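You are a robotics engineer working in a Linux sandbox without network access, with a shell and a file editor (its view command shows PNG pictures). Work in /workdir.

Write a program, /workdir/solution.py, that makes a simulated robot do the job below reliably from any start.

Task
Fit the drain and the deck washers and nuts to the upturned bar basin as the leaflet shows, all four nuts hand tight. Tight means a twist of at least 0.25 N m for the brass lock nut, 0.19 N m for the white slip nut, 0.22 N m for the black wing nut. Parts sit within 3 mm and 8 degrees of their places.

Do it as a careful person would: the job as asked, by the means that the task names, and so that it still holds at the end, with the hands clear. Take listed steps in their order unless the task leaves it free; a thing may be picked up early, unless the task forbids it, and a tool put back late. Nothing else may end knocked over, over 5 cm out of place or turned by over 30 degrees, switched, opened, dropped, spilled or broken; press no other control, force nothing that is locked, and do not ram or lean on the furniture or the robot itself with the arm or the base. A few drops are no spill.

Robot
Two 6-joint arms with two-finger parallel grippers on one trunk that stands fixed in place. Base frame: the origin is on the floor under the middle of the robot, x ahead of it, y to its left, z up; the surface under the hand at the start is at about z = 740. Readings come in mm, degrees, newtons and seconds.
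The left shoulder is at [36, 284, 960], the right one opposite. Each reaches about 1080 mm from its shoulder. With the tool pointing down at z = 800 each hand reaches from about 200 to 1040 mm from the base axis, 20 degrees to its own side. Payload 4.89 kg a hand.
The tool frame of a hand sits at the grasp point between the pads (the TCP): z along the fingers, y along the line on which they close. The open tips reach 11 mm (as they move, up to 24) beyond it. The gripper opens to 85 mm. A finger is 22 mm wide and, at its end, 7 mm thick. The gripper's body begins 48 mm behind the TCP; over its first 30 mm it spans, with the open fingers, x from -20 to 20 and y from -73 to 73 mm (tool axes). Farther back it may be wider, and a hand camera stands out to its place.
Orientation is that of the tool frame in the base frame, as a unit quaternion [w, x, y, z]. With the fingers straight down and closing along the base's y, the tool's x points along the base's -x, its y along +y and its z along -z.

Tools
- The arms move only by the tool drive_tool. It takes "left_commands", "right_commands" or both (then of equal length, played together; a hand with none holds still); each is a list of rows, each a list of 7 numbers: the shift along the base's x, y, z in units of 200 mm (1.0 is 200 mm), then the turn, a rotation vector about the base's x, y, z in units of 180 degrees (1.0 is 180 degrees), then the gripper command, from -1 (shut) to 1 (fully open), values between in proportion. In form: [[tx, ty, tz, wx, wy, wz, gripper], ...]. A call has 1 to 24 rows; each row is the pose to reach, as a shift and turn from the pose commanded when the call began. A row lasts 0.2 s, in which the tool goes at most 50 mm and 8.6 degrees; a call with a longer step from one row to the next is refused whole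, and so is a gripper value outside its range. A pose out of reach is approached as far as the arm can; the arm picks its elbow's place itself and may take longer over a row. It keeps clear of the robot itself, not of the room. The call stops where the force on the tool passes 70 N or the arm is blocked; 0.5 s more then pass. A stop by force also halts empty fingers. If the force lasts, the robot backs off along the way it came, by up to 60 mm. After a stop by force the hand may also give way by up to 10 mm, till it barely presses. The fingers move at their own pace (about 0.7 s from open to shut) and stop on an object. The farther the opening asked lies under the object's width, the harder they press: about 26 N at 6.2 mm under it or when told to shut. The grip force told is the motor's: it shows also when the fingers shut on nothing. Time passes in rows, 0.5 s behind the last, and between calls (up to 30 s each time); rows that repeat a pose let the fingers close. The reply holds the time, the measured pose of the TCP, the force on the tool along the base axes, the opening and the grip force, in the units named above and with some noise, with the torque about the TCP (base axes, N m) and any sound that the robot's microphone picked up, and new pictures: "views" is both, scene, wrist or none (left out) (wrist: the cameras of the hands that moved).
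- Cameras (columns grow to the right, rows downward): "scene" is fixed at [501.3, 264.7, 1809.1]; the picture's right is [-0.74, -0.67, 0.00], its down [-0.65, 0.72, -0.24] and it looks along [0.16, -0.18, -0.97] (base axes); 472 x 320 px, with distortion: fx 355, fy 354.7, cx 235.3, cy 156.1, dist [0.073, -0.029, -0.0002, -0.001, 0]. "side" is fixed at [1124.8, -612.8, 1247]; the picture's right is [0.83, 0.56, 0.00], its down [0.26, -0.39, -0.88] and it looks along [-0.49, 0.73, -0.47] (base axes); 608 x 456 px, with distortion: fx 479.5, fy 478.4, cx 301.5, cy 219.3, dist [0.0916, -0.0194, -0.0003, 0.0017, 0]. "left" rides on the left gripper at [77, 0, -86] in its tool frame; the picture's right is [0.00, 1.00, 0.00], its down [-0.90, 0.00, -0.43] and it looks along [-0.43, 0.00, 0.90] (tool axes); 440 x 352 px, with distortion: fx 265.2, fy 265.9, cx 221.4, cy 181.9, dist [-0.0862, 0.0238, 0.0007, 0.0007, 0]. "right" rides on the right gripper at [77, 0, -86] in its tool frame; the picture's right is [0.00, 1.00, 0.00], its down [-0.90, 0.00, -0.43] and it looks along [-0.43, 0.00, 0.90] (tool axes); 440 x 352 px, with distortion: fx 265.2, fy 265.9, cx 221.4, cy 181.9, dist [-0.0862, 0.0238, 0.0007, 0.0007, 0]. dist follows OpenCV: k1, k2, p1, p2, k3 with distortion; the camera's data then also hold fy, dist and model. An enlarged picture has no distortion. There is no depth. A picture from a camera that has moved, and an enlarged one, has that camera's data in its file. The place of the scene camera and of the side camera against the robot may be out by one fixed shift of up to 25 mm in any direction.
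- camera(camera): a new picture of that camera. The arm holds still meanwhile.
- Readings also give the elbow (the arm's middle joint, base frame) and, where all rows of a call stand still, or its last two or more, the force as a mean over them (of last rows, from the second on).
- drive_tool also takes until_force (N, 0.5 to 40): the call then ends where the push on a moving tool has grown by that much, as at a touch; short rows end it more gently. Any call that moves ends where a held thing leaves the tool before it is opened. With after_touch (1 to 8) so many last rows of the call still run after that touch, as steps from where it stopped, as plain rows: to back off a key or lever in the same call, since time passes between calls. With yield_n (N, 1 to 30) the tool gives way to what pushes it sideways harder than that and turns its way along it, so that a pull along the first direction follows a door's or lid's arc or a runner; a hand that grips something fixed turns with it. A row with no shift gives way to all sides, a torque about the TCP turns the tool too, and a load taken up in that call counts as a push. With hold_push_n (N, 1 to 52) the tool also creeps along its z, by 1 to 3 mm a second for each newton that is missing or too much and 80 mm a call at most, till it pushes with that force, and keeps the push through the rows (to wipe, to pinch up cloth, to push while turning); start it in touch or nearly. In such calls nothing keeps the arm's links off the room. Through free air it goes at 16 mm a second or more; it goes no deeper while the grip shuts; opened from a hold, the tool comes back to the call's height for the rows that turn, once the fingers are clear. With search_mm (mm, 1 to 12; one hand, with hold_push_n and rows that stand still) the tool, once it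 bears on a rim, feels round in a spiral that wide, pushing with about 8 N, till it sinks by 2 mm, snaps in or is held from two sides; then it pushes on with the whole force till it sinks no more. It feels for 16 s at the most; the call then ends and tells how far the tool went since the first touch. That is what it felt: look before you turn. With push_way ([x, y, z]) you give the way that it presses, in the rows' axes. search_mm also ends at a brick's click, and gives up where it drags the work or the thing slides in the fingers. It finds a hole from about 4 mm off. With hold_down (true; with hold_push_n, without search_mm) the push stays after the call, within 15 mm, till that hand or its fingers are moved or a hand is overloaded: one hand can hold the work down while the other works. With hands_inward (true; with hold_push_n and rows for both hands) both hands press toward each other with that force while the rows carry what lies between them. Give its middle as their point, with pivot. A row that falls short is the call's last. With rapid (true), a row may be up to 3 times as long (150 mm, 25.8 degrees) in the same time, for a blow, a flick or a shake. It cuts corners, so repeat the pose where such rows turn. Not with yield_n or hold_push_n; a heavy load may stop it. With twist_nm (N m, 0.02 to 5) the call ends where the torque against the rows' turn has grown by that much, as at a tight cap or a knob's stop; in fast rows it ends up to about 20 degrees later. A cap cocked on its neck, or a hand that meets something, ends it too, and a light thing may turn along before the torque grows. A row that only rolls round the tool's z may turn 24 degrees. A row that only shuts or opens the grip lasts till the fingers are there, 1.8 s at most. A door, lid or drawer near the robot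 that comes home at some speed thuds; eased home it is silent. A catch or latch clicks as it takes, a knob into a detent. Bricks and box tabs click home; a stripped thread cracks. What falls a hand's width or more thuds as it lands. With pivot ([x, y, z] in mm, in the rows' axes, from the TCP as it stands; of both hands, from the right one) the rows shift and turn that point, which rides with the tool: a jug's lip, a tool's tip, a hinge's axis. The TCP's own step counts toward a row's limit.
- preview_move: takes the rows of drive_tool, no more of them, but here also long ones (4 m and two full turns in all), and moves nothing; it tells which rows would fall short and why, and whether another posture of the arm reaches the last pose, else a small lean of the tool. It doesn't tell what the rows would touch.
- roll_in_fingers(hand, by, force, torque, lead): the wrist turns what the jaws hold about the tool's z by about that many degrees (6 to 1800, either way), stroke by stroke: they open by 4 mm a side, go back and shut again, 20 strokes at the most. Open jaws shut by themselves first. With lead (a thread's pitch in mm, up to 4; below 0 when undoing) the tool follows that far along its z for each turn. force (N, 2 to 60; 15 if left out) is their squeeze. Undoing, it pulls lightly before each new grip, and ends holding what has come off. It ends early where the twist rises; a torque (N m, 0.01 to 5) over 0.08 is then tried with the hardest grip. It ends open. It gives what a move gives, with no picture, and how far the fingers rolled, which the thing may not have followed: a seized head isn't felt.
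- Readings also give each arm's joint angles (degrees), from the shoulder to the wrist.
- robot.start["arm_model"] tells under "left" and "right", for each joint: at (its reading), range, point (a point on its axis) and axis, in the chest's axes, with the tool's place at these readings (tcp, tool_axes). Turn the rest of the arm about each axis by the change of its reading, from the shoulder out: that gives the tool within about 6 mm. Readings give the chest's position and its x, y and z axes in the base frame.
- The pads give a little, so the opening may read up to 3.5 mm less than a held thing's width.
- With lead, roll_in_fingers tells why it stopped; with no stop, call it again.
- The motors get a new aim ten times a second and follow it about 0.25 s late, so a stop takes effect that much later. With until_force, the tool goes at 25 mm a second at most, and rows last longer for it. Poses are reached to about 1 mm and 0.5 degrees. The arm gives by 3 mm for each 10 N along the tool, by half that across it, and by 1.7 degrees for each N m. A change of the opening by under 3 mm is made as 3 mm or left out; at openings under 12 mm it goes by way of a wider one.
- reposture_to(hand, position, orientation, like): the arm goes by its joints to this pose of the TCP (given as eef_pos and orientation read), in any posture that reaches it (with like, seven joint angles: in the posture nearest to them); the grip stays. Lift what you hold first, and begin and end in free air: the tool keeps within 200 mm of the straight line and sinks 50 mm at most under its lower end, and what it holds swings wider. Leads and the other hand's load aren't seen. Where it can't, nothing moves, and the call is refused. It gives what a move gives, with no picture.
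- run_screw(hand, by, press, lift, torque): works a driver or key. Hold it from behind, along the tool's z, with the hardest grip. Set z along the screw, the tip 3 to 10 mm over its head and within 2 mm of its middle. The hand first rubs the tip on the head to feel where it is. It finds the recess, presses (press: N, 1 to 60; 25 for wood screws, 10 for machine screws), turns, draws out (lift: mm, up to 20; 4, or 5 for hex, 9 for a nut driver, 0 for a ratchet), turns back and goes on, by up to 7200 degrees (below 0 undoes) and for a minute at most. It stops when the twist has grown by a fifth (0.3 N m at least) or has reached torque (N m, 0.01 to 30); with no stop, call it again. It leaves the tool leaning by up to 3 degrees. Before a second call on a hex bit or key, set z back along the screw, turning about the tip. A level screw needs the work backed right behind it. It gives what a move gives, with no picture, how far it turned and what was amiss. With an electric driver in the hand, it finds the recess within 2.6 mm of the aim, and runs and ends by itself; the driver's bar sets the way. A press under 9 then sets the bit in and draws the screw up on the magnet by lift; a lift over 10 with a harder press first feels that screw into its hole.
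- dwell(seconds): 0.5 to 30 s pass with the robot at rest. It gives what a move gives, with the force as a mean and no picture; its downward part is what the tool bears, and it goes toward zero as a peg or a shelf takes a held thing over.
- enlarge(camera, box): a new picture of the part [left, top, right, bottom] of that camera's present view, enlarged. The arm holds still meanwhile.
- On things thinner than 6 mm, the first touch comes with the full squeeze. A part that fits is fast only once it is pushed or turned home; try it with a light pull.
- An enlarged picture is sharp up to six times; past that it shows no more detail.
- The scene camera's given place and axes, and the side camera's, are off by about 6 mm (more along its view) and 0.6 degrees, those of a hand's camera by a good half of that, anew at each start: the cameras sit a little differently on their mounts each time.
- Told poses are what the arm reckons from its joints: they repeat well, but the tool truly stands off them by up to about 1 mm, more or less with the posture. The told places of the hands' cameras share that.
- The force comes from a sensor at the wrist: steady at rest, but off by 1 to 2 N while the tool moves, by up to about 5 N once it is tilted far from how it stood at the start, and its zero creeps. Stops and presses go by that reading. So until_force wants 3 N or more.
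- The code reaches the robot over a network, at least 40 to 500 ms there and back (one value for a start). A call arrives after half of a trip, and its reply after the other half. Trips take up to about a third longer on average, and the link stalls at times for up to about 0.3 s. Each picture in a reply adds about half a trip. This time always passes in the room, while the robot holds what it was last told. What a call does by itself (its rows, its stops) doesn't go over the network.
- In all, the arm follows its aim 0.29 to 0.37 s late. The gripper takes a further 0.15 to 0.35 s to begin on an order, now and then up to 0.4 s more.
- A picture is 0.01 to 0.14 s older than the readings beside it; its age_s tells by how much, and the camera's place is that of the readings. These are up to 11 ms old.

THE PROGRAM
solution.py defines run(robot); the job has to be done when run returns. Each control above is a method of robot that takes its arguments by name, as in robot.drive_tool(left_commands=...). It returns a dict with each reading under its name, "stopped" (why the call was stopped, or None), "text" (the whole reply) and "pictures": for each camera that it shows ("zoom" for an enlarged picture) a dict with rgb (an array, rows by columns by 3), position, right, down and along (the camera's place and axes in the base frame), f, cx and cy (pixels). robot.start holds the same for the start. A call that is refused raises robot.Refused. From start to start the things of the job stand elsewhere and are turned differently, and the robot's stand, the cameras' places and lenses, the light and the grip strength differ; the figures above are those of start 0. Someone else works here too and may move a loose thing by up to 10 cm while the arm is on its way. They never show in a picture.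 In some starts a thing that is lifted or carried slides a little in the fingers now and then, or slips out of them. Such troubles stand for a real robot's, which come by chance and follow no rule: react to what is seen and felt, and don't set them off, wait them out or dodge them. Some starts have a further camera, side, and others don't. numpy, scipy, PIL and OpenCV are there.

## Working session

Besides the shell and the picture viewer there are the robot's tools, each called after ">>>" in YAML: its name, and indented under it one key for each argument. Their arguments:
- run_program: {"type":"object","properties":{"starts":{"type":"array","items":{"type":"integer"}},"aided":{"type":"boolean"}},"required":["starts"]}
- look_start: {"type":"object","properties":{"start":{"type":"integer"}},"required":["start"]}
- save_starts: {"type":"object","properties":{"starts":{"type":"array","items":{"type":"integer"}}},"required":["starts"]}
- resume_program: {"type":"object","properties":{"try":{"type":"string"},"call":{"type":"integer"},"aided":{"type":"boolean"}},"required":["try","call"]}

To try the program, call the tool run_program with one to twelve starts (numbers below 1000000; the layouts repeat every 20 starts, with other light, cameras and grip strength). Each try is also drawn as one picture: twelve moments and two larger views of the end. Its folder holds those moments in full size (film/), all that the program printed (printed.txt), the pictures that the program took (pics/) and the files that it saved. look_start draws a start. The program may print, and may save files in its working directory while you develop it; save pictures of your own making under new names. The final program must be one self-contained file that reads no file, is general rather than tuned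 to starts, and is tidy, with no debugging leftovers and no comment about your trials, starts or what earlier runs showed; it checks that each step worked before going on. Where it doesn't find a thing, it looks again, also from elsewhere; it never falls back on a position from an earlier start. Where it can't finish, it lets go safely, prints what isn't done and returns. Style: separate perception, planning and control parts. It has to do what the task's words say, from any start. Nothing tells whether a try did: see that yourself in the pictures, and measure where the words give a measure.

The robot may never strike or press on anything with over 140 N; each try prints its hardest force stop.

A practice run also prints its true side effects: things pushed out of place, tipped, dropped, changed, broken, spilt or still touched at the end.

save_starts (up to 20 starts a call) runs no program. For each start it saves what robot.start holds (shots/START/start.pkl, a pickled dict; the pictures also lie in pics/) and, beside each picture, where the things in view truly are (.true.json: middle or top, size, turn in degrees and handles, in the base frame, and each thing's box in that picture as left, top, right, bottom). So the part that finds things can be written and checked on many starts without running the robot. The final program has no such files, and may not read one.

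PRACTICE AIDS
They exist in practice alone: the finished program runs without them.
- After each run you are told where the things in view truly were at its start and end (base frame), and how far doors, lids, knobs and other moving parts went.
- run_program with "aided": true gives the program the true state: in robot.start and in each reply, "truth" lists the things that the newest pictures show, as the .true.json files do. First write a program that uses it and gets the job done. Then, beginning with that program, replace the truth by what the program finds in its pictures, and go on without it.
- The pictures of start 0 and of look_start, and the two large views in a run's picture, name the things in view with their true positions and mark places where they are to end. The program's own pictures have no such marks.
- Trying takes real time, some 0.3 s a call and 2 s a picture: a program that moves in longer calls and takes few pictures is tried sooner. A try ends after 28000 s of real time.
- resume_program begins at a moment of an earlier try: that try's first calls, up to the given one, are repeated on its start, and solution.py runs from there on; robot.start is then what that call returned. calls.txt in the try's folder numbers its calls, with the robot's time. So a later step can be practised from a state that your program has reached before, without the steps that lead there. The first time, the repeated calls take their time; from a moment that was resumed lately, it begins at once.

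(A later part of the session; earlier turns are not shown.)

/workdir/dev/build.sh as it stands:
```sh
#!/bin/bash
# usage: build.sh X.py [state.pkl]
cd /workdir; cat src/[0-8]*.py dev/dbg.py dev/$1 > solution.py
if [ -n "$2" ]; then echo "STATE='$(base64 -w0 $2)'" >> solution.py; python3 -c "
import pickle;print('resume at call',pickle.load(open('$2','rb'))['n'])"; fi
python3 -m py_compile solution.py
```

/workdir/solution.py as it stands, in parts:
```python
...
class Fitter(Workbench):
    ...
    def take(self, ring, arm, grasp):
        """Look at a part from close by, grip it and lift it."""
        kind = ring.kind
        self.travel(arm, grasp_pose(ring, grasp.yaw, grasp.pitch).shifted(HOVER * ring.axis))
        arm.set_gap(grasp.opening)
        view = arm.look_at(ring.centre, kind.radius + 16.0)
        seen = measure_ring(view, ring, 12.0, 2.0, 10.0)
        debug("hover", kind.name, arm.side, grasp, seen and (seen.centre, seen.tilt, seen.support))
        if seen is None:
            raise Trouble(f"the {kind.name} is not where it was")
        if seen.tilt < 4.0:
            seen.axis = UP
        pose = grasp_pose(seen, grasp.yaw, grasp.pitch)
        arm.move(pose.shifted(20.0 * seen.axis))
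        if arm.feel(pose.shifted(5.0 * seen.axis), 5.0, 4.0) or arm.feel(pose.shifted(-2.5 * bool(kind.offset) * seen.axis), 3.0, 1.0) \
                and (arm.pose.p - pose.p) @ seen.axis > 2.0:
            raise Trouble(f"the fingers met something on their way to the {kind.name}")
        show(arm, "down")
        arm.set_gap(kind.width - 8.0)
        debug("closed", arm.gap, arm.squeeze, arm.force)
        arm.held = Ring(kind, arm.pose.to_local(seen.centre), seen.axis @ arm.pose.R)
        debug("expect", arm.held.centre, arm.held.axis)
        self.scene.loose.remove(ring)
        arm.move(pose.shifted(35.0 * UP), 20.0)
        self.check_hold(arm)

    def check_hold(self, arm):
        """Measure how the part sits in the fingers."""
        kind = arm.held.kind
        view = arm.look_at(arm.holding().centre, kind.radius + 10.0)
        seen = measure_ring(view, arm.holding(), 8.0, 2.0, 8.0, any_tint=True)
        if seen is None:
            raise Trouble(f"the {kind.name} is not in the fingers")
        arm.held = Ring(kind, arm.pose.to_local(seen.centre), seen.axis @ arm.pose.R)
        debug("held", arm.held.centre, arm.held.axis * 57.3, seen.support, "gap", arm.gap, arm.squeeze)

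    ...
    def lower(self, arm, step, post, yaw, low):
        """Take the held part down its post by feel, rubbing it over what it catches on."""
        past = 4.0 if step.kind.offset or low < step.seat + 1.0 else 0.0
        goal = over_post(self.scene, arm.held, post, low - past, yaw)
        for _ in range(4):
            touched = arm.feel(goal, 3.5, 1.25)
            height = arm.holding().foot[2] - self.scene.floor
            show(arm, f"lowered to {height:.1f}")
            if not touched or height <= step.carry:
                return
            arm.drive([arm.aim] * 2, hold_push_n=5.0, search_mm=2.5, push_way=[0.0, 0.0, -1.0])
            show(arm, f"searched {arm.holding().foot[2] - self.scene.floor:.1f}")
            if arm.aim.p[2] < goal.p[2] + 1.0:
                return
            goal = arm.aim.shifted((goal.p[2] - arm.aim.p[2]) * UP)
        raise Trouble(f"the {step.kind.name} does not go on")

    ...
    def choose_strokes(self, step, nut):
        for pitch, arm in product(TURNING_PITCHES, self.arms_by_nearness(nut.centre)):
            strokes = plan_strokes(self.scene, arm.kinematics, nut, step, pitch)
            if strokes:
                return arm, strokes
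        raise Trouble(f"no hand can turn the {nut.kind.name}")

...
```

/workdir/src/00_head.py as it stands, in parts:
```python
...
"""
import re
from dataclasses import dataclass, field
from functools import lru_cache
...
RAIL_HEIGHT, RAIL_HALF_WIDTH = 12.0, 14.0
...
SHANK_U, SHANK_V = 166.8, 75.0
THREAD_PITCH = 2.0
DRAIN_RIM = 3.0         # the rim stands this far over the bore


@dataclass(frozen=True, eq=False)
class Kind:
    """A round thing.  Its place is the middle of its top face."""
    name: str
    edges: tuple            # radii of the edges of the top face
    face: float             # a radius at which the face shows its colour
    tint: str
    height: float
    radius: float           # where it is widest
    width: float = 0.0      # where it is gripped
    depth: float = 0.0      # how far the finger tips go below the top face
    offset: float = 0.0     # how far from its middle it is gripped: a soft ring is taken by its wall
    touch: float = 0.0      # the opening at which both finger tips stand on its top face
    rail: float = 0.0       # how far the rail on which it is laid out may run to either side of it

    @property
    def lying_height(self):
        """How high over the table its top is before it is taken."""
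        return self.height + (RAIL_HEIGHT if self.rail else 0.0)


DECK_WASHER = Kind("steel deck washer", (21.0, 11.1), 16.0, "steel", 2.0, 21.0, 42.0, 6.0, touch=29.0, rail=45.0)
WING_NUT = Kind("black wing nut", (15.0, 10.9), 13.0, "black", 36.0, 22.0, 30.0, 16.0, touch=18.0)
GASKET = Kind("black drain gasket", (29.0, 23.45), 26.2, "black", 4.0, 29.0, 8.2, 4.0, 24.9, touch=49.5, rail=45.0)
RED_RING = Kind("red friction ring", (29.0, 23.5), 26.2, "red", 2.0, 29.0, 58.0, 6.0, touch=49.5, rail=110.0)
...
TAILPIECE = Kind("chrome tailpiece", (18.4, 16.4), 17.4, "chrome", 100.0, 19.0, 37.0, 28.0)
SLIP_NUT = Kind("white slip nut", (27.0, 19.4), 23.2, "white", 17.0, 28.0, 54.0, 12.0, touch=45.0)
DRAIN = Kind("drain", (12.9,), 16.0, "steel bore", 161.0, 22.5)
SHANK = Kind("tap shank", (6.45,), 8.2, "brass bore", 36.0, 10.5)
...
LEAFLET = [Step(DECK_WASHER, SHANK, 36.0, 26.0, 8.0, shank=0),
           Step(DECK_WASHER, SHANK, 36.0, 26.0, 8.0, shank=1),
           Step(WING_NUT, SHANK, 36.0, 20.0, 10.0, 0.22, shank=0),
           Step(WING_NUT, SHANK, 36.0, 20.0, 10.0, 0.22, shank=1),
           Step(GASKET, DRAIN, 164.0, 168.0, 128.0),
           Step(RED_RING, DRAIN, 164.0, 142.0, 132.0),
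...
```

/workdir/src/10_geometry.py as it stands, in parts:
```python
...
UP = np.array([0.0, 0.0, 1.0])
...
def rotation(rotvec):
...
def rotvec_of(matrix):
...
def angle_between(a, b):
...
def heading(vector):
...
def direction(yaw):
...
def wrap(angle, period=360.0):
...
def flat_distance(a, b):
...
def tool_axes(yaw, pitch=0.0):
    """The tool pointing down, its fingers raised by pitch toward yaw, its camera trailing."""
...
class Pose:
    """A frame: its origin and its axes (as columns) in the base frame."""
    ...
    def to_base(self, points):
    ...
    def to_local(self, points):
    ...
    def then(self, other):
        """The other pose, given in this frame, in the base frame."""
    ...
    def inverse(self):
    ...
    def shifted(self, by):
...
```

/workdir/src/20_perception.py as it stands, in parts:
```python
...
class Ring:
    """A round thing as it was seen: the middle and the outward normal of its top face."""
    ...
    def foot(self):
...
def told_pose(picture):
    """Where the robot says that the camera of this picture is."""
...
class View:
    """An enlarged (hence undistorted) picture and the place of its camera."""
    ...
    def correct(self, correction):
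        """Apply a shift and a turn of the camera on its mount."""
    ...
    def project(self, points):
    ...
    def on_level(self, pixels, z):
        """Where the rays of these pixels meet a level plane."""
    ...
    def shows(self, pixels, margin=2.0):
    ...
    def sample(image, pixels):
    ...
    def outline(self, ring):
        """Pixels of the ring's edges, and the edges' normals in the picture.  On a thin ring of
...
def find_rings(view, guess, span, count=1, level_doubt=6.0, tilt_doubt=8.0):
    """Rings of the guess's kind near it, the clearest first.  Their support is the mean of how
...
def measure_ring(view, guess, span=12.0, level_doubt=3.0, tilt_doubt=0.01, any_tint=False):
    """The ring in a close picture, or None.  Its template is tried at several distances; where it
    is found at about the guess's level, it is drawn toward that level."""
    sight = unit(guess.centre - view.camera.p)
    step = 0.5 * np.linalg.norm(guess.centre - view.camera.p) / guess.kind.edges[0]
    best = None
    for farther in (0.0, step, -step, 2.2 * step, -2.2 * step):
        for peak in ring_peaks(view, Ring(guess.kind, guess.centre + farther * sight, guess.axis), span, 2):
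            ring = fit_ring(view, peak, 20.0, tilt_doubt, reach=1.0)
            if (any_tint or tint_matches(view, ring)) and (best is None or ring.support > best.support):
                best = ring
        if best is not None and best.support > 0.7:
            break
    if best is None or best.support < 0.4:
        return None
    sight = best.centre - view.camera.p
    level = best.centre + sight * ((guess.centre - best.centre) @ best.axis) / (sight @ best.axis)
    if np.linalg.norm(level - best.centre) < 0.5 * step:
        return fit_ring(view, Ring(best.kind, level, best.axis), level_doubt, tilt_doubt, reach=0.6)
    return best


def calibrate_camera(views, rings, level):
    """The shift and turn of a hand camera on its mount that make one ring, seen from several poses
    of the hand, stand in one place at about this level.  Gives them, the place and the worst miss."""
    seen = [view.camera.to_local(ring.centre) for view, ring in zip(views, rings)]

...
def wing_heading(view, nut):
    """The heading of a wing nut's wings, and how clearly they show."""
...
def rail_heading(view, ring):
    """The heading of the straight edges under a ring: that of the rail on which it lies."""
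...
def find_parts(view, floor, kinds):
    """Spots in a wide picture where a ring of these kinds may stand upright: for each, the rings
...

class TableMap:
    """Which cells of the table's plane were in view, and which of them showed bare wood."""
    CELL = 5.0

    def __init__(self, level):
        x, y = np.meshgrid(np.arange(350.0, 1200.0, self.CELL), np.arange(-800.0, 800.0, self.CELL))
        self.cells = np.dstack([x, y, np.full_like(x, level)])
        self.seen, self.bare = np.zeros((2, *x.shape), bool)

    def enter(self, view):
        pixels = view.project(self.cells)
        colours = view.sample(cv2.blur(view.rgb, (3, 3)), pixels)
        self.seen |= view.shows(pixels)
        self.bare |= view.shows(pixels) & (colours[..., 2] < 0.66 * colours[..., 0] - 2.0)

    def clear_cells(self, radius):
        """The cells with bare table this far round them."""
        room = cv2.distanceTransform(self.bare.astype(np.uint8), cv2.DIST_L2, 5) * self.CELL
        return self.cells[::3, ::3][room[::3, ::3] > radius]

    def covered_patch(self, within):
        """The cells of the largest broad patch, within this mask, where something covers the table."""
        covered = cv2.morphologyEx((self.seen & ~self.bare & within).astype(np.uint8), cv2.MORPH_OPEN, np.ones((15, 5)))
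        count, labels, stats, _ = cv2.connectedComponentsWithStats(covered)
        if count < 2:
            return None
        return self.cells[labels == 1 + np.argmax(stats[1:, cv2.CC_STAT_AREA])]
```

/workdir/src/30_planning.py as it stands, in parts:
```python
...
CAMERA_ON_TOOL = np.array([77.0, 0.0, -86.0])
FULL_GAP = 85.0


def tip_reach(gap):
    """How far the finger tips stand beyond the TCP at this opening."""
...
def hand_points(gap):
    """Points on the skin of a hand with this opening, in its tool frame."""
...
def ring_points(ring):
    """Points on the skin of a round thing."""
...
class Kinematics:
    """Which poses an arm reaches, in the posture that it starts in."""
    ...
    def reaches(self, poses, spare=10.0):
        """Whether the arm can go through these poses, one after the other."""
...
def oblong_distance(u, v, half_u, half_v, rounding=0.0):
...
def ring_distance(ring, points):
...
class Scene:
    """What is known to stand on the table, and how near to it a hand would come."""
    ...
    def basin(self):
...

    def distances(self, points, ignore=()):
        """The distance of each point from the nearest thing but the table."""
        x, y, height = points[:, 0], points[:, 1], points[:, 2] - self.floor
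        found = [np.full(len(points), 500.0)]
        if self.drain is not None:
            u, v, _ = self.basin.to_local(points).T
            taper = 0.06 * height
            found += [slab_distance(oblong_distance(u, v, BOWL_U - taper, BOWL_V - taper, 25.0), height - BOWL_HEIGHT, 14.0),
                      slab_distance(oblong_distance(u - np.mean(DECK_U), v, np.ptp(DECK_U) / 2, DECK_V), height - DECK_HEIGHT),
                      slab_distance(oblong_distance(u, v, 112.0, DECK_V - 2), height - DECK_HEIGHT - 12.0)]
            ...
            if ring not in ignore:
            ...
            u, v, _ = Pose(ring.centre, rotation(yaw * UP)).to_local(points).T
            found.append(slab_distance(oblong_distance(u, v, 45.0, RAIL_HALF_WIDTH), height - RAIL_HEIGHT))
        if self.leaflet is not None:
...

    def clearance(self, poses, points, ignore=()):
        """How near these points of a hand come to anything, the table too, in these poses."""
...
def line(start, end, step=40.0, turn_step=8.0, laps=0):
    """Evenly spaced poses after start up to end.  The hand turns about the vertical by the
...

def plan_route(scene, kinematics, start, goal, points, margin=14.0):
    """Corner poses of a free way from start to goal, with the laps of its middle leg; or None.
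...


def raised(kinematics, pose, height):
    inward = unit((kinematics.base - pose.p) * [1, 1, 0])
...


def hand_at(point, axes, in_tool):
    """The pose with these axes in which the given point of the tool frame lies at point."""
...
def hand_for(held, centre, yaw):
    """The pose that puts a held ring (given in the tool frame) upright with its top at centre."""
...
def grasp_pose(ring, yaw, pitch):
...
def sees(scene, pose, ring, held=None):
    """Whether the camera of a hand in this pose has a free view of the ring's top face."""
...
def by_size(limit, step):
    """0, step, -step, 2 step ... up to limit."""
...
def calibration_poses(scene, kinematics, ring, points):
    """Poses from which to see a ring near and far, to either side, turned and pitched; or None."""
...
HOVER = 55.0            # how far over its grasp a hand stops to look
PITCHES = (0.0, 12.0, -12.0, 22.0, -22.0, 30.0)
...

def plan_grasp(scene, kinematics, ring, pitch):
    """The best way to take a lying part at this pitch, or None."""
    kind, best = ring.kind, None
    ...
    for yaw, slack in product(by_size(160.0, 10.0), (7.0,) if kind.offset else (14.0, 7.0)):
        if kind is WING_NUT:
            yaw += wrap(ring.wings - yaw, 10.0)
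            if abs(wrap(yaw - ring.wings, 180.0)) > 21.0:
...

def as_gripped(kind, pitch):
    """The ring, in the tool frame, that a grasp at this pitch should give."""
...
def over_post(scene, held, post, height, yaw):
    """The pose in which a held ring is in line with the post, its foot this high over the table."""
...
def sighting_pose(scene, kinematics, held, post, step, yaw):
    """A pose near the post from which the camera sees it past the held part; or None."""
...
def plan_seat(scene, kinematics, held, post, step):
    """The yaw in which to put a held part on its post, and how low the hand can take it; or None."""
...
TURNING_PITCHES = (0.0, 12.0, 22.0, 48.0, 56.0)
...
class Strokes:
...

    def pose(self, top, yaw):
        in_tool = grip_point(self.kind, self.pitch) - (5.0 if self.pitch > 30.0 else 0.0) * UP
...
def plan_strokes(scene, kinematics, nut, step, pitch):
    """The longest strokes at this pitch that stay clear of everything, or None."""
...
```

View /workdir/tmp/a.png

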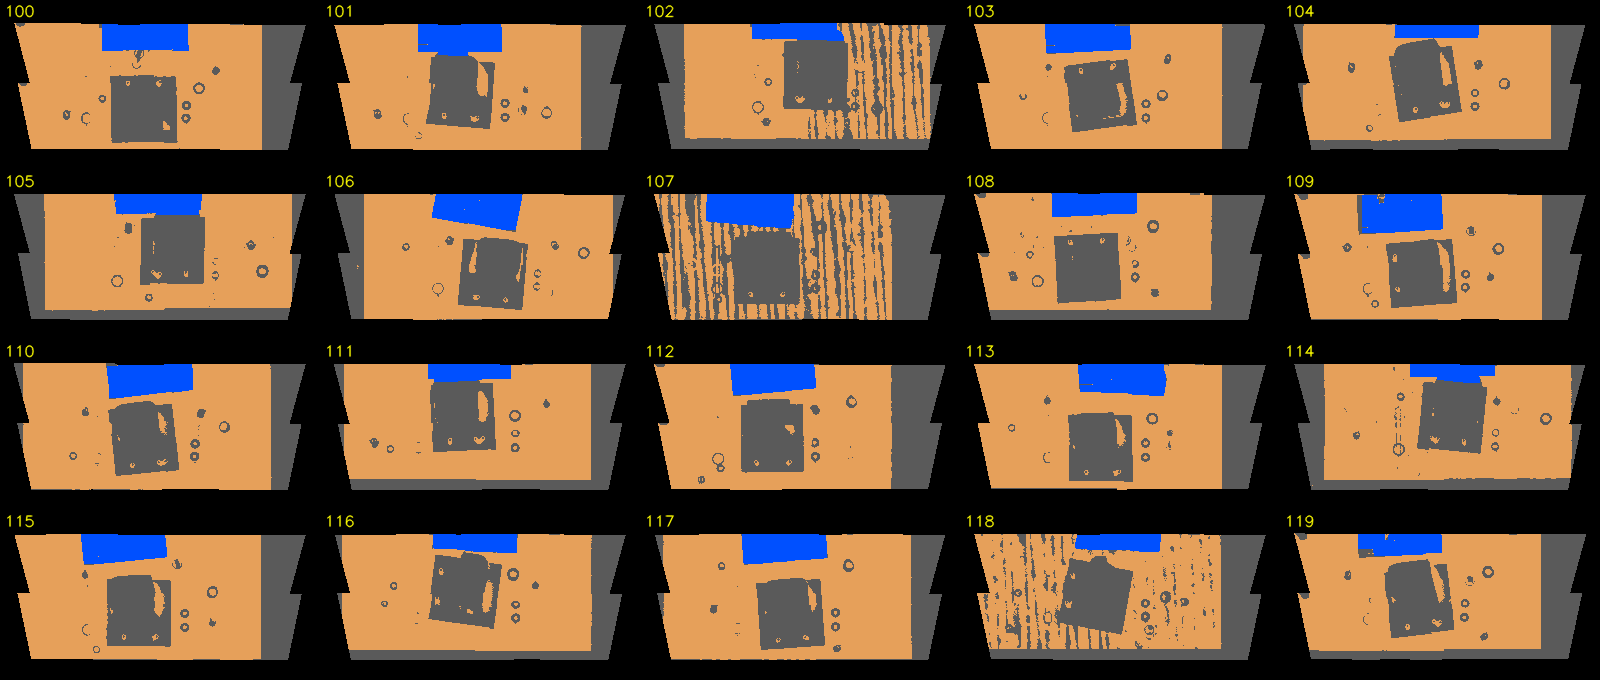

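```bash
cd /workdir && python3 - <<'E'
def sub(path,a,b,n=1):
    s=open(path).read(); assert a in s,(path,a); open(path,'w').write(s.replace(a,b,n))
sub('src/20_perception.py','''        colours = view.sample(cv2.blur(view.rgb, (3, 3)), pixels)
        self.seen |= view.shows(pixels)
        self.bare |= view.shows(pixels) & (colours[..., 2] < 0.66 * colours[..., 0] - 2.0)
''','''        smooth = cv2.blur(view.rgb, (3, 3)) + 4.0
        greyness = smooth[..., 2] / smooth[..., 0]
        limit = np.clip(1.4 * np.percentile(greyness, 8), 0.6, 0.85)
        self.seen |= view.shows(pixels)
        self.bare |= view.shows(pixels) & (view.sample(greyness, pixels) < limit)
''')
P='src/30_planning.py'
sub(P,'oblong_distance(u, v, 45.0, RAIL_HALF_WIDTH)','oblong_distance(u, v, ring.kind.rail, RAIL_HALF_WIDTH)')
sub(P,'''    def distances(self, points, ignore=()):''','''    def cap_of(self, post):
        """The uppermost of a post and the parts on it."""
        return max([post] + [ring for ring in self.fitted if flat_distance(ring.centre, post.centre) < 20.0],
                   key=lambda ring: ring.centre[2])

    def burden_on(self, part):
        """Another part that lies or leans on this one, or None."""
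        for ring in self.loose:
            raised = ring.tilt > 8.0 or ring.centre[2] > self.floor + ring.kind.lying_height + 6.0
            if ring is not part and raised and ring.centre[2] > part.centre[2] - 2.0 \\
                    and flat_distance(ring.centre, part.centre) < ring.kind.radius + part.kind.radius + 3.0:
                return ring
        return None

    def distances(self, points, ignore=()):''')
s=open(P).read()
a=s.index('def plan_route'); b=s.index('def raised(')
s=s[:a]+'''def plan_route(scene, kinematics, start, goal, points, margin=20.0):
    """Corner poses of a free way from start to goal, each with the laps of the leg to it; or None.
    The hand rises over all loose things, crosses over and comes down; where it can't reach so
    high, it draws in."""
    hang = max(pose.p[2] - pose.to_base(points)[:, 2].min() for pose in (start, goal))
    lowest = max(start.p[2], goal.p[2], scene.floor + CRUISE + hang)
    slant = [None] if min(start.p[2], goal.p[2]) >= scene.floor + CRUISE + hang else []
    for height in slant + list(lowest + np.arange(0.0, 330.0, 22.0)):
        ends = [start, goal]
        if height is not None:
            ends = [raised(kinematics, pose, height) for pose in ends]
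            if None in ends:
                return None
        for laps in (0, 1, -1):
            if kinematics.reaches([ends[0]] + line(*ends, laps=laps), spare=3.0):
                break
        else:
            continue
        if scene.clearance([ends[0]] + line(*ends, step=14.0, laps=laps), points) < margin:
            continue
        legs = [(start, ends[0]), (goal, ends[1])]
        if all(scene.clearance(line(a, b, step=14.0), points) >= min(0.6 * margin, scene.clearance([a], points) - 2.0)
               for a, b in legs):
            return [(ends[0], 0), (ends[1], laps), (goal, 0)]
    return None


'''+s[b:]
s=s.replace('FULL_GAP = 85.0\n','FULL_GAP = 85.0\nCRUISE = 120.0          # hands and their loads cross the table this high at least\n')
s=s.replace('''    return None



HOVER''','''    return None


def looking_poses(scene, kinematics, ring, points, yaws):
    """Poses from which the camera sees a ring from close by."""
    for pitch, away, yaw in product((0.0, 15.0, 30.0, 45.0), (65.0, 110.0), yaws):
        pose = hand_at(ring.centre, tool_axes(yaw, pitch), (20.0, 0.0, away))
        if kinematics.reaches([pose]) and sees(scene, pose, ring) and scene.clearance([pose], points) > 20.0:
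            yield pose


HOVER''')
s=s.replace('''def plan_grasp(scene, kinematics, ring, pitch):
    """The best way to take a lying part at this pitch, or None."""''','''def plan_grasp(scene, kinematics, ring, pitch, failed=()):
    """The best way to take a lying part at this pitch, or None.  Yaws that failed are avoided."""''')
s=s.replace('''        if kind is WING_NUT:
            cost += abs(''','''        cost += sum(4.0 for other in failed if abs(wrap(yaw - other, 180.0)) < 25.0)
        if kind is WING_NUT:
            cost += abs(''')
s+='''

def touch_pose(ring, yaw, pitch):
    """The pose in which both finger tips stand on the ring's top face."""
    return hand_at(ring.centre, tool_axes(yaw, pitch), (11.0 * np.sign(pitch), 0.0, tip_reach(ring.kind.touch)))


def plan_touch(scene, kinematics, ring, pitch, near_yaw):
    """The yaw, as near to the given one as may be, in which to touch the ring's top face; or None."""
    hand = hand_points(ring.kind.touch)
    for turn in by_size(180.0, 15.0):
        pose = touch_pose(ring, wrap(near_yaw + turn), pitch)
        way = [pose.shifted(12.0 * UP - back * pose.R[:, 2]) for back in (45.0, 25.0, 0.0)] + [pose.shifted(2.0 * UP)]
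        if kinematics.reaches(way) and scene.clearance(way, hand) > 1.0 and scene.clearance(way, hand[hand[:, 2] < -30.0]) > 6.0:
            return pose.yaw
    return None
'''
open(P,'w').write(s)
E
cat > src/40_control.py <<'E'

# ======================================================================================
# Control
# ======================================================================================

class Trouble(Exception):
    """A step did not go as planned; the message says how."""


class Arm:
    """One arm, with its gripper and its camera."""
    MAX_ROWS = 24
    PARTED = "left the tool"

    def __init__(self, robot, side):
        self.robot, self.side = robot, side
        self.kinematics = Kinematics(robot.start, side)
        self.correction = np.zeros(6)       # of the camera on its mount
        self.held = None                    # a Ring in the tool frame
        self.lost_at = None                 # where a held part left the fingers
        self._read(robot.start)
        self.aim = self.pose                # the commanded pose
        self.asked_gap = min(FULL_GAP, self.gap)
        self.lens = robot.start["pictures"][side]
        self.mount = self.pose.inverse().then(told_pose(self.lens))

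    def _read(self, reply):
        def reading(name):
            return np.array(reply[f"{self.side}_{name}"], float)

        self.reply = reply
        self.pose = Pose(reading("eef_pos"), Rotation.from_quat(np.roll(reading("orientation"), -1)).as_matrix())
        self.force, self.torque = reading("wrist_force"), reading("torque")
        self.gap = float(reading("finger_gap"))

    def drive(self, poses, gap=None, **options):
        """One call through these poses.  Gives why it was stopped, or None."""
        self.asked_gap = self.asked_gap if gap is None else float(np.clip(gap, 0.0, FULL_GAP))
        rows = [[*((pose.p - self.aim.p) / 200.0), *(rotvec_of(pose.R @ self.aim.R.T) / 180.0),
                 2 * self.asked_gap / FULL_GAP - 1] for pose in poses]
        try:
            self._read(self.robot.drive_tool(**{f"{self.side}_commands": np.array(rows).tolist()}, **options))
        except self.robot.Refused as refusal:
            raise Trouble(f"a move of the {self.side} arm was refused: {refusal}") from refusal
        stopped = self.reply["stopped"]
        self.aim = self.pose if stopped or "hold_push_n" in options else poses[-1]
        if self.held is not None and self.PARTED in (stopped or ""):
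            self.rest(1.0)
        self.check_grip()
        return stopped

    def grips(self, kind):
        """Whether the fingers stand as they do on a part of this kind."""
        return kind.width - 4.5 < self.gap < (kind.width if kind.offset else 2 * kind.radius) + 3.0

    def check_grip(self):
        if self.held is not None and self.gap < self.asked_gap + 2.0:
            lost, self.held = self.holding(), None
            self.lost_at = lost.centre
            raise Trouble(f"the {lost.kind.name} slipped out of the {self.side} hand")

    def follow(self, poses, **options):
        for first in range(0, len(poses), self.MAX_ROWS):
            stopped = self.drive(poses[first:first + self.MAX_ROWS], **options)
            if stopped:
                return stopped
        return None

    def move(self, goal, step=40.0):
        """Straight to goal through free air."""
        stopped = self.follow(line(self.aim, goal, step))
        if self.PARTED in (stopped or ""):
            stopped = self.follow(line(self.aim, goal, step))
        self._arrive(stopped)

    def move_through(self, poses):
        self._arrive(self.follow(poses))

    def _arrive(self, stopped):
        if stopped:
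            raise Trouble(f"the {self.side} arm was stopped: {stopped}")
        error = self.pose.p - self.aim.p
        twist = rotvec_of(self.pose.R @ self.aim.R.T)
        if np.linalg.norm(error) > 5.0 or np.linalg.norm(twist) > 2.5:
            self.aim = self.pose
            raise Trouble(f"the {self.side} arm fell short of its pose")
        self.aim = Pose(self.aim.p + 0.25 * error, rotation(0.25 * twist) @ self.aim.R)

    def feel(self, goal, force=4.0, step=1.5):
        """Slowly toward goal until something is touched.  Gives whether it was."""
        return self.follow(line(self.aim, goal, step), until_force=force) is not None

    def creep(self, goal):
        """Slowly to goal through air that should be free; back again if it is not."""
        start = self.aim
        if self.feel(goal, 6.0, 30.0):
            self.move(start, 15.0)
            raise Trouble(f"the {self.side} hand met something on its way")

    def push_down(self, force, rows=8, **options):
        self.drive([self.aim] * rows, hold_push_n=force, push_way=[0.0, 0.0, -1.0], **options)

    def set_gap(self, gap):
        self.drive([self.aim], gap)

    def rest(self, seconds=0.5):
        """Stand still, so that force and torque are read as means."""
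        self._read(self.robot.dwell(seconds=seconds))

    def twist_about(self, point):
        """The torque at rest about the vertical through a point."""
        self.rest()
        return float(self.torque[2] + np.cross(self.pose.p - point, self.force)[2] / 1000.0)

    def snap(self, box):
        reply = self.robot.enlarge(camera=self.side, box=[int(round(edge)) for edge in box])
        view = View(reply["pictures"]["zoom"], self.correction)
        self.pose = view.told.then(self.mount.inverse())
        return view

    def look_at(self, point, half_size):
        """An enlarged picture that shows this much round a point."""
        local = self.pose.to_local(point) - CAMERA_ON_TOOL
        ahead = max(20.0, local @ [-0.43, 0.0, 0.903])
        ray = np.array([local[1], local @ [-0.903, 0.0, -0.43]]) / ahead
        bend = 1 + self.lens["dist"][0] * min(1.0, ray @ ray)
        middle = [self.lens["cx"], self.lens["cy"]] + self.lens["f"] * ray * bend
        limit = np.array(self.lens["rgb"].shape[1::-1]) / 2
        half = limit * np.clip(self.lens["f"] * half_size / ahead / limit[1], 1 / 6, 1.0)
        middle = np.clip(middle, half, 2 * limit - half)
        return self.snap(np.r_[middle - half, middle + half])

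    def points(self):
        """The skin of the hand and of what it holds, in the tool frame."""
        hand = hand_points(round(self.gap))
        return hand if self.held is None else np.vstack([hand, ring_points(self.held)])

    def holding(self):
        """The held ring in the base frame."""
        return Ring(self.held.kind, self.pose.to_base(self.held.centre), self.pose.R @ self.held.axis)

E
cat > src/50_job.py <<'E'

# ======================================================================================
# The job
# ======================================================================================

PART_COUNTS = Counter(step.kind for step in LEAFLET)
WIDE_BOX = (96, 30, 346, 230)                   # the part of a hand's picture that its fingers leave free
WIDE_AIM = np.array([-26.0, 0.0, 311.0])        # where the middle of that part looks, in the tool frame
PATCHES = [(x, y) for y, xs in ((170, (590, 860)), (470, (860, 590)), (-470, (590, 860)), (-170, (860, 590)))
           for x in xs]
MORE_PATCHES = [(x, y) for y, xs in ((0, (720, 520, 930)), (320, (930, 720, 520)), (600, (560, 780)),
                                     (-320, (520, 720, 930)), (-600, (780, 560))) for x in xs]


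class Workbench:
    """The two arms and what they know of the table: moving about and looking."""

    def __init__(self, robot):
        self.arms = [Arm(robot, side) for side in ("left", "right")]
        self.scene = Scene()
        self.table = TableMap(self.scene.floor)
        self.posts = []         # sightings of the drain and the shanks, until the basin is known
        self.uncorrected = []   # an arm, a view and a ring each, seen before that arm was calibrated

    def travel(self, arm, goal):
        """Take an arm to goal, round whatever stands in the way.  The other arm makes room first."""
        for other in self.arms:
            if other is not arm:
                self.park(other)
        self._route(arm, goal)

    def _route(self, arm, goal):
        route = plan_route(self.scene, arm.kinematics, arm.aim, goal, arm.points())
        if route is None:
            raise Trouble(f"the {arm.side} arm has no free way")
        poses, last = [], arm.aim
        for corner, laps in route[:2]:
            if laps or not last.near(corner):
                poses += line(last, corner, laps=laps) + [corner]
            last = corner
        if poses:
            arm.move_through(poses[:-1])
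        if not last.near(goal):
            arm.creep(goal)

    def park(self, arm):
        place = np.array([430.0, np.copysign(430.0, arm.kinematics.base[1]), self.scene.floor + 350.0])
        if np.linalg.norm(arm.aim.p - place) > 10.0:
            self._route(arm, Pose(place, tool_axes(0.0)))

    def arms_by_nearness(self, point):
        return sorted(self.arms, key=lambda arm: flat_distance(arm.kinematics.base, point))

    def wide_look(self, point, height=10.0):
        """A wide picture of the table round a point, and the arm that took it; or None."""
        target = np.r_[point[:2], self.scene.floor + height]
        arms = sorted(self.arms_by_nearness(target), key=lambda arm: arm.held is not None)
        for arm, pitch, yaw in product(arms, (0.0, 8.0, 16.0, 24.0, 32.0), (0.0, 25.0, -25.0)):
            pose = hand_at(target, tool_axes(yaw, pitch), WIDE_AIM)
            if arm.kinematics.reaches([pose]) and self.scene.clearance([pose], arm.points()) > 22.0:
                self.travel(arm, pose)
                if arm.held is None and arm.asked_gap < FULL_GAP:
                    arm.set_gap(FULL_GAP)
                return arm, arm.snap(WIDE_BOX)
        return None

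    def scan(self, point):
        """Look over the table round a point, and bring the scene up to date with what is there."""
        look = self.wide_look(point)
        if look is None:
            return
        arm, view = look
        self.table.enter(view)
        kinds = [kind for kind in PART_COUNTS if self.unfitted(kind)] + ([] if self.scene.drain else [DRAIN, SHANK])
        spots = [spot for spot in find_parts(view, self.scene.floor, kinds)
                 if all(ring_distance(other, spot[0].centre[None])[0] > 8.0 for other in self.scene.fitted)]
        for known in self.scene.loose + self.posts:
            again = [spot for spot in spots for ring in spot
                     if ring.kind is known.kind and flat_distance(ring.centre, known.centre) < 9.0]
            if again:
                spots.remove(again[0])
            elif known in self.scene.loose and view.shows(view.outline(known)[0], 6.0).all() \
                    and sees(self.scene, arm.pose, known):
                self.scene.loose.remove(known)
                spots.append([known])
        for spot in spots:
            self.confirm(arm, spot)

    def confirm(self, arm, guesses):
        """Tell from a closer picture which of these rings is at a spot, and enter it in the scene."""
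        view = arm.look_at(guesses[0].centre, guesses[0].kind.radius + 24.0)
        rings = [measure_ring(view, guess, 10.0, 4.0, 15.0 if len(guess.kind.edges) > 1 else 0.01) for guess in guesses]
        debug("confirm", [(guess.kind.name, guess.support, ring and (ring.centre, ring.tilt, ring.support)) for guess, ring in zip(guesses, rings)])
        rings = [ring for ring in rings if ring is not None and ring.support > (0.65 if ring.kind is TAILPIECE else 0.45)]
        if not rings:
            return
        ring = max(rings, key=lambda r: r.support)
        things = self.posts if ring.kind in (DRAIN, SHANK) else self.scene.loose
        things[:] = [other for other in things
                     if other.kind is not ring.kind or flat_distance(other.centre, ring.centre) > 25.0] + [ring]
        if not arm.correction.any():
            self.uncorrected.append((arm, view, ring))
        if ring.kind is WING_NUT:
            ring.wings = wing_heading(view, ring)[0]
        if ring.kind.rail and abs(ring.foot[2] - self.scene.floor - RAIL_HEIGHT) < 8.0 \
                and all(flat_distance(other.centre, ring.centre) > 20.0 for other, _ in self.scene.rails):
            self.scene.rails.append((ring, rail_heading(view, ring)))

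    def unfitted(self, kind):
        return PART_COUNTS[kind] - sum(ring.kind is kind for ring in self.scene.fitted)

    def missing(self):
        known = self.scene.loose + [arm.held for arm in self.arms if arm.held is not None]
        return [kind for kind in PART_COUNTS if sum(ring.kind is kind for ring in known) < self.unfitted(kind)]

    def search(self, near):
        """Look for the parts that are missing, first round the given point and then everywhere."""
        around = [near[:2] + 100.0 * direction(yaw)[:2] for yaw in (90.0, 0.0, -90.0, 180.0)]
        rest = sorted(PATCHES + MORE_PATCHES, key=lambda patch: flat_distance(patch, near))
        for point in [near] + around + rest:
            if not self.missing():
                return
            self.scan(point)

    def place_basin(self):
        """Take a drain and two shanks that stand as they do on the basin, if such were seen."""
        drains, shanks = ([ring for ring in self.posts if ring.kind is kind] for kind in (DRAIN, SHANK))
        for drain, pair in product(drains, combinations(shanks, 2)):
            if abs(flat_distance(pair[0].centre, pair[1].centre) - 2 * SHANK_V) < 15.0 and all(
                    abs(flat_distance(drain.centre, shank.centre) - np.hypot(SHANK_U, SHANK_V)) < 15.0 for shank in pair):
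                self.scene.drain, self.scene.shanks, self.posts = drain, list(pair), []
                return

    def place_leaflet(self):
        """The leaflet is the broad thing that covers the table behind the basin."""
        cells = self.table.cells.reshape(-1, 3)
        ahead, aside = (cells - self.scene.drain.centre)[:, :2].T
        behind = (self.scene.distances(cells) > 20.0) & (ahead > 100.0) & (np.abs(aside) < 380.0)
        patch = self.table.covered_patch(behind.reshape(self.table.seen.shape))
        if patch is not None:
            front = patch[patch[:, 0] < patch[:, 0].min() + 90.0]
            self.scene.leaflet = (front[:, 0].min(), front[:, 1].min(), front[:, 1].max())

    def survey(self):
        """Find the basin, the leaflet and all the parts."""
        for number, patch in enumerate(PATCHES + MORE_PATCHES):
            if number >= len(PATCHES) and self.scene.drain and not self.missing():
                break
            self.scan(patch)
            if not self.scene.drain:
                self.place_basin()
        if not self.scene.drain:
            raise Trouble("the basin was not found")
        self.place_leaflet()

    def calibrate(self, arm):
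        """Find how the hand's camera sits on its mount, from several views of one ring."""
        def merit(ring):
            return ring.support - abs(flat_distance(ring.centre, arm.kinematics.base) - 600.0) / 1000.0

        rings = [ring for ring in self.scene.loose if ring.kind in (DECK_WASHER, SLIP_NUT, RED_RING, GASKET, WING_NUT)
                 and ring.tilt < 8.0] + [self.scene.drain]
        for guess in sorted(rings, key=merit, reverse=True):
            poses = calibration_poses(self.scene, arm.kinematics, guess, arm.points())
            if poses is None:
                continue
            views, found = [], []
            for pose in poses:
                self.travel(arm, pose)
                view = arm.look_at(guess.centre, guess.kind.edges[0] + 14.0)
                ring = measure_ring(view, Ring(guess.kind, guess.centre), 16.0, 20.0)
                if ring is None:
                    break
                views.append(view)
                found.append(ring)
            else:
                correction, centre, miss = calibrate_camera(views, found, self.scene.floor + guess.kind.lying_height)
                debug("calibrated", arm.side, guess.kind.name, correction, centre, miss)
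                if miss < 1.3:
                    self.apply_correction(arm, correction)
                    return
        raise Trouble(f"the {arm.side} camera could not be calibrated")

    def apply_correction(self, arm, correction):
        """Correct a camera, and with it the places of the things that it has seen so far."""
        arm.correction = correction
        for _, view, ring in (entry for entry in self.uncorrected if entry[0] is arm):
            local = view.camera.to_local(ring.centre)
            view.correct(correction)
            ring.centre = view.camera.to_base(local)
            level = self.scene.floor + ring.kind.lying_height
            if ring.kind in (DRAIN, SHANK) or abs(ring.centre[2] - level) < 4.0:
                ring.centre = view.on_level([view.project(ring.centre)], level)[0]

    def close_look(self, ring, arms, level_doubt=3.0, tilt_doubt=0.01):
        """The ring as one of these arms sees it from close by, or None; up to three views are tried."""
        tries = 0
        for arm in arms:
            yaws = [wrap(arm.aim.yaw + turn) for turn in by_size(150.0, 50.0)]
            for pose in looking_poses(self.scene, arm.kinematics, ring, arm.points(), yaws):
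                self.travel(arm, pose)
                view = arm.look_at(ring.centre, ring.kind.edges[0] + 14.0)
                seen = measure_ring(view, ring, 12.0, level_doubt, tilt_doubt, any_tint=True)
                if seen is not None and seen.support > 0.5:
                    if ring.kind is WING_NUT:
                        seen.wings = wing_heading(view, seen)[0]
                    return seen
                tries += 1
                if tries == 3:
                    return None
        return None

    def refind_basin(self):
        """Look where the basin stands now, and move there what is known of it."""
        scene = self.scene
        caps = [scene.cap_of(post) for post in [scene.drain] + scene.shanks]
        sightings = []
        for cap in caps:
            look = self.wide_look(cap.centre, min(150.0, cap.centre[2] - scene.floor))
            rings = find_rings(look[1], Ring(cap.kind, cap.centre), 130.0, 3, 2.0, 0.01) if look else []
            sightings.append([ring.centre for ring in rings])
        move = match_layout([cap.centre for cap in caps], sightings)
        debug("basin", move and (move.p, move.yaw), sightings)
        if move is None:
            raise Trouble("the basin was not found again")
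        for ring in [scene.drain] + scene.shanks + scene.fitted:
            ring.centre = move.to_base(ring.centre)
E
cat > src/60_fitter.py <<'E'


class Handler(Workbench):
    """Takes parts up and puts them down."""

    def __init__(self, robot):
        super().__init__(robot)
        self.failed_yaws = {kind: [] for kind in PART_COUNTS}

    def grasps(self, parts):
        """Ways to take one of these parts, the straightest first: the part, the arm and the grasp."""
        for pitch, ring in product(PITCHES, parts):
            for arm in self.arms_by_nearness(ring.centre):
                grasp = plan_grasp(self.scene, arm.kinematics, ring, pitch, self.failed_yaws[ring.kind])
                if grasp:
                    yield ring, arm, grasp

    def take(self, ring, arm, grasp):
        """Look at a part from close by, grip it and lift it."""
        kind = ring.kind
        arm.set_gap(grasp.opening)
        self.travel(arm, grasp_pose(ring, grasp.yaw, grasp.pitch).shifted(HOVER * ring.axis))
        seen = measure_ring(arm.look_at(ring.centre, kind.radius + 16.0), ring, 12.0, 2.0, 10.0)
        debug("hover", kind.name, arm.side, grasp.yaw, grasp.pitch, ring.centre, seen and (seen.centre, seen.tilt, seen.support))
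        self.failed_yaws[kind].append(grasp.yaw)
        if seen is None:
            self.scene.loose.remove(ring)
            arm.lost_at = ring.centre
            raise Trouble(f"the {kind.name} is not where it was")
        ring.centre, ring.axis = seen.centre, seen.axis if seen.tilt > 4.0 else UP
        pose = grasp_pose(ring, grasp.yaw, grasp.pitch)
        arm.move(pose.shifted(32.0 * ring.axis))
        bottom = pose.shifted((-2.5 if kind.offset else 0.0) * ring.axis)
        met = arm.feel(pose.shifted(5.0 * ring.axis), 5.0, 4.0) or arm.feel(bottom, 3.0, 1.0)
        if met and (arm.pose.p - pose.p) @ ring.axis > 2.0:
            show(arm, "met")
            arm.move(pose.shifted(HOVER * ring.axis), 15.0)
            raise Trouble(f"the fingers met something on their way to the {kind.name}")
        arm.set_gap(kind.width - 8.0)
        if not arm.grips(kind):
            show(arm, "no grip")
            arm.set_gap(grasp.opening)
            arm.move(pose.shifted(HOVER * ring.axis), 15.0)
            raise Trouble(f"the fingers missed the {kind.name}")
        arm.held = Ring(kind, arm.pose.to_local(ring.centre), ring.axis @ arm.pose.R)
        self.scene.loose.remove(ring)
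        self.failed_yaws[kind].clear()
        arm.move(pose.shifted(35.0 * UP), 20.0)
        self.check_hold(arm)

    def check_hold(self, arm):
        """Measure how the part sits in the fingers."""
        kind = arm.held.kind
        view = arm.look_at(arm.holding().centre, kind.radius + 12.0)
        seen = measure_ring(view, arm.holding(), 8.0, 2.0, 8.0, any_tint=True)
        debug("held", seen and (arm.pose.to_local(seen.centre) - arm.held.centre, angle_between(seen.axis, arm.holding().axis), seen.support), "gap", arm.gap)
        if seen is None:
            raise Trouble(f"the {kind.name} does not show in the fingers")
        arm.held = Ring(kind, arm.pose.to_local(seen.centre), seen.axis @ arm.pose.R)

    def let_go(self, arm):
        """Open the fingers.  Gives the ring as it was when they did."""
        ring, arm.held = arm.holding(), None
        arm.set_gap(max(arm.gap, ring.kind.width) + 9.0)
        return ring

    def put_down(self, arm, suits=lambda ring: True):
        """Stand the held part on a bare place of the table that suits."""
        kind, here = arm.held.kind, arm.pose.p
        places = self.table.clear_cells(kind.radius + 22.0)
        places = places[self.scene.distances(places + 6.0 * UP) > kind.radius + 45.0]
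        for place in sorted(places, key=lambda place: flat_distance(place, here) + abs(place[0] - 650.0))[::3]:
            ring = Ring(kind, place + kind.height * UP)
            pose = hand_for(arm.held, ring.centre, 0.0)
            if arm.kinematics.reaches([pose, pose.shifted(60.0 * UP)], 30.0) \
                    and self.scene.clearance([pose.shifted(12.0 * UP)], arm.points()) > 10.0 and suits(ring):
                break
        else:
            raise Trouble(f"there is no room to put the {kind.name} down")
        self.travel(arm, pose.shifted(25.0 * UP))
        self.check_hold(arm)
        arm.feel(hand_for(arm.held, ring.centre - 4.0 * UP, 0.0), 3.5, 1.25)
        self.let_go(arm)
        self.scene.loose.append(ring)
        arm.move(arm.aim.shifted(45.0 * UP), 20.0)

    def move_aside(self, ring, suits=lambda ring: True):
        for choice in self.grasps([ring]):
            self.take(*choice)
            self.put_down(choice[1], suits)
            return
        raise Trouble(f"no way was found to take the {ring.kind.name}")


class Fitter(Handler):
    """Does the steps of the leaflet."""
    ATTEMPTS = 8

    def __init__(self, robot):
        super().__init__(robot)
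        self.placed = {}        # for each step, the part that has been put on
        self.done = []

    def post_of(self, step):
        """What the part is lowered on to."""
        if step.post is SHANK:
            return self.scene.shanks[step.shank]
        return next(ring for ring in [self.scene.drain] + self.scene.fitted if ring.kind is step.post)

    def choose(self, step, parts):
        """One of these parts, the arm that can take it to its place, and the grasp; or None."""
        post = self.post_of(step)
        parts = sorted((ring for ring in parts if not self.scene.burden_on(ring)),
                       key=lambda ring: flat_distance(ring.centre, post.centre))
        for ring, arm, grasp in self.grasps(parts):
            if plan_seat(self.scene, arm.kinematics, as_gripped(ring.kind, grasp.pitch), post, step):
                return ring, arm, grasp
        return None

    def make_way(self, step, parts):
        """Move what hinders the taking of these parts, or else one of them to where it can be taken."""
        loose = self.scene.loose
        for ring, other in product(parts, list(loose)):
            if other is not ring and flat_distance(ring.centre, other.centre) < 130.0:
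                loose.remove(other)
                helps = self.choose(step, [ring])
                loose.append(other)
                if helps:
                    return self.move_aside(other, lambda moved: flat_distance(moved.centre, ring.centre) > 110.0)
        ring = parts[0]
        burden = self.scene.burden_on(ring)
        return self.move_aside(burden) if burden else self.move_aside(ring, lambda moved: self.choose(step, [moved]))

    def fetch(self, step):
        """Find a part for this step and take it.  Gives the arm that holds it."""
        for _ in range(self.ATTEMPTS):
            parts = [ring for ring in self.scene.loose if ring.kind is step.kind]
            if not parts:
                raise Trouble(f"the {step.kind.name} was not found")
            choice = self.choose(step, parts)
            near, before = (choice[0] if choice else parts[0]).centre, list(self.scene.loose)
            self.scan(near)
            self.search(near)
            if unchanged(before, self.scene.loose):
                self.scene.loose = before
                if choice:
                    self.take(*choice)
                    return choice[1]
                self.make_way(step, parts)
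        raise Trouble(f"the {step.kind.name} could not be taken")

    def line_up(self, arm, step, post):
        """Bring the held part over its post.  Gives the yaw and the lowest height for its foot."""
        plan = plan_seat(self.scene, arm.kinematics, arm.held, post, step)
        if plan is None:
            self.put_down(arm)
            raise Trouble(f"the {step.kind.name} can't be put on as it was held")
        yaw, low = plan
        self.travel(arm, sighting_pose(self.scene, arm.kinematics, arm.held, post, step, yaw))
        seen = measure_ring(arm.look_at(post.centre, post.kind.edges[0] + 14.0), post, 12.0, 0.3)
        debug("post", yaw, low, post.centre, seen and (seen.centre - post.centre, seen.support))
        if seen is None:
            self.refind_basin()
            raise Trouble(f"the {post.kind.name} was not where it had been")
        post.centre = np.r_[seen.centre[:2], post.centre[2]]
        self.check_hold(arm)
        arm.move(over_post(self.scene, arm.held, post, step.entry + 18.0, yaw))
        arm.move(over_post(self.scene, arm.held, post, step.entry + 5.0, yaw))
        return yaw, low

    def lower(self, arm, step, post, yaw, low):
        """Take the held part down its post by feel, rubbing it over what it catches on.
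        Gives whether it went far enough."""
        past = 4.0 if step.kind.offset or low < step.seat + 1.0 else 0.0
        goal = over_post(self.scene, arm.held, post, low - past, yaw)
        for _ in range(4):
            touched = arm.feel(goal, 3.5, 1.25)
            debug("lowered", arm.holding().foot[2] - self.scene.floor, touched, arm.force)
            if not touched or arm.holding().foot[2] - self.scene.floor <= step.carry:
                return True
            arm.push_down(5.0, 2, search_mm=2.5)
            debug("searched", arm.holding().foot - post.centre * [1, 1, 0] - self.scene.floor * UP, arm.reply["stopped"])
            if arm.aim.p[2] < goal.p[2] + 1.0:
                return True
            goal = arm.aim.shifted((goal.p[2] - arm.aim.p[2]) * UP)
        return False

    def put_on(self, arm, step):
        post = self.post_of(step)
        yaw, low = self.line_up(arm, step, post)
        top = over_post(self.scene, arm.held, post, step.entry + 18.0, yaw).p[2]
        went_on = self.lower(arm, step, post, yaw, low)
        if went_on:
            self.let_go(arm)
            height = step.seat + step.kind.height + (THREAD_LENGTH if step.twist else 0.0)
            self.placed[step] = Ring(step.kind, np.r_[post.centre[:2], self.scene.floor + height])
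            self.scene.fitted.append(self.placed[step])
        arm.move(arm.aim.shifted((top - arm.aim.p[2]) * UP), 20.0)
        if not went_on:
            raise Trouble(f"the {step.kind.name} did not go on")

    def sight(self, step, arms):
        """Look at the top of what stands on the step's post.  Gives that ring as it is seen."""
        cap = self.scene.cap_of(self.post_of(step))
        seen = self.close_look(cap, arms, 3.0, 5.0 if len(cap.kind.edges) > 1 else 0.01)
        debug("sight", cap.kind.name, seen and (seen.centre - cap.centre, seen.tilt, seen.support))
        if seen is None:
            self.refind_basin()
            raise Trouble(f"the {cap.kind.name} is not to be seen in its place")
        return seen

    def last_used_first(self):
        return sorted(self.arms, key=lambda arm: -arm.aim.p[0])

    def press_home(self, step):
        """Press on the part with the finger tips, harder while it stands too high, unless it is a
        nut.  Gives how far over its seat it then stands."""
        ring = self.placed[step]
        seat = self.scene.floor + step.seat + ring.kind.height
        for pitch, arm in product(TURNING_PITCHES, self.last_used_first()):
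            yaw = plan_touch(self.scene, arm.kinematics, ring, pitch, arm.aim.yaw)
            if yaw is not None:
                break
        else:
            raise Trouble(f"no hand can touch the {ring.kind.name}")
        ring.centre = np.r_[self.sight(step, [arm]).centre[:2], seat]
        pose = touch_pose(ring, yaw, pitch)
        above = pose.shifted(12.0 * UP)
        standoff = above.shifted(-45.0 * pose.R[:, 2])
        arm.set_gap(ring.kind.touch)
        self.travel(arm, standoff)
        arm.feel(above, 4.0, 3.0) or arm.feel(pose.shifted(-3.5 * UP), 4.0, 1.25)
        debug("touch", arm.side, pitch, yaw, arm.pose.p[2] - pose.p[2], arm.force)
        for force in () if step.twist else (10.0, 20.0, 30.0, 42.0):
            if arm.pose.p[2] - pose.p[2] > 0.8:
                arm.push_down(force)
                debug("pushed", force, arm.pose.p - pose.p)
        error = arm.pose.p[2] - pose.p[2]
        arm.move(arm.aim.shifted(8.0 * UP), 10.0)
        arm.move(standoff, 20.0)
        return error

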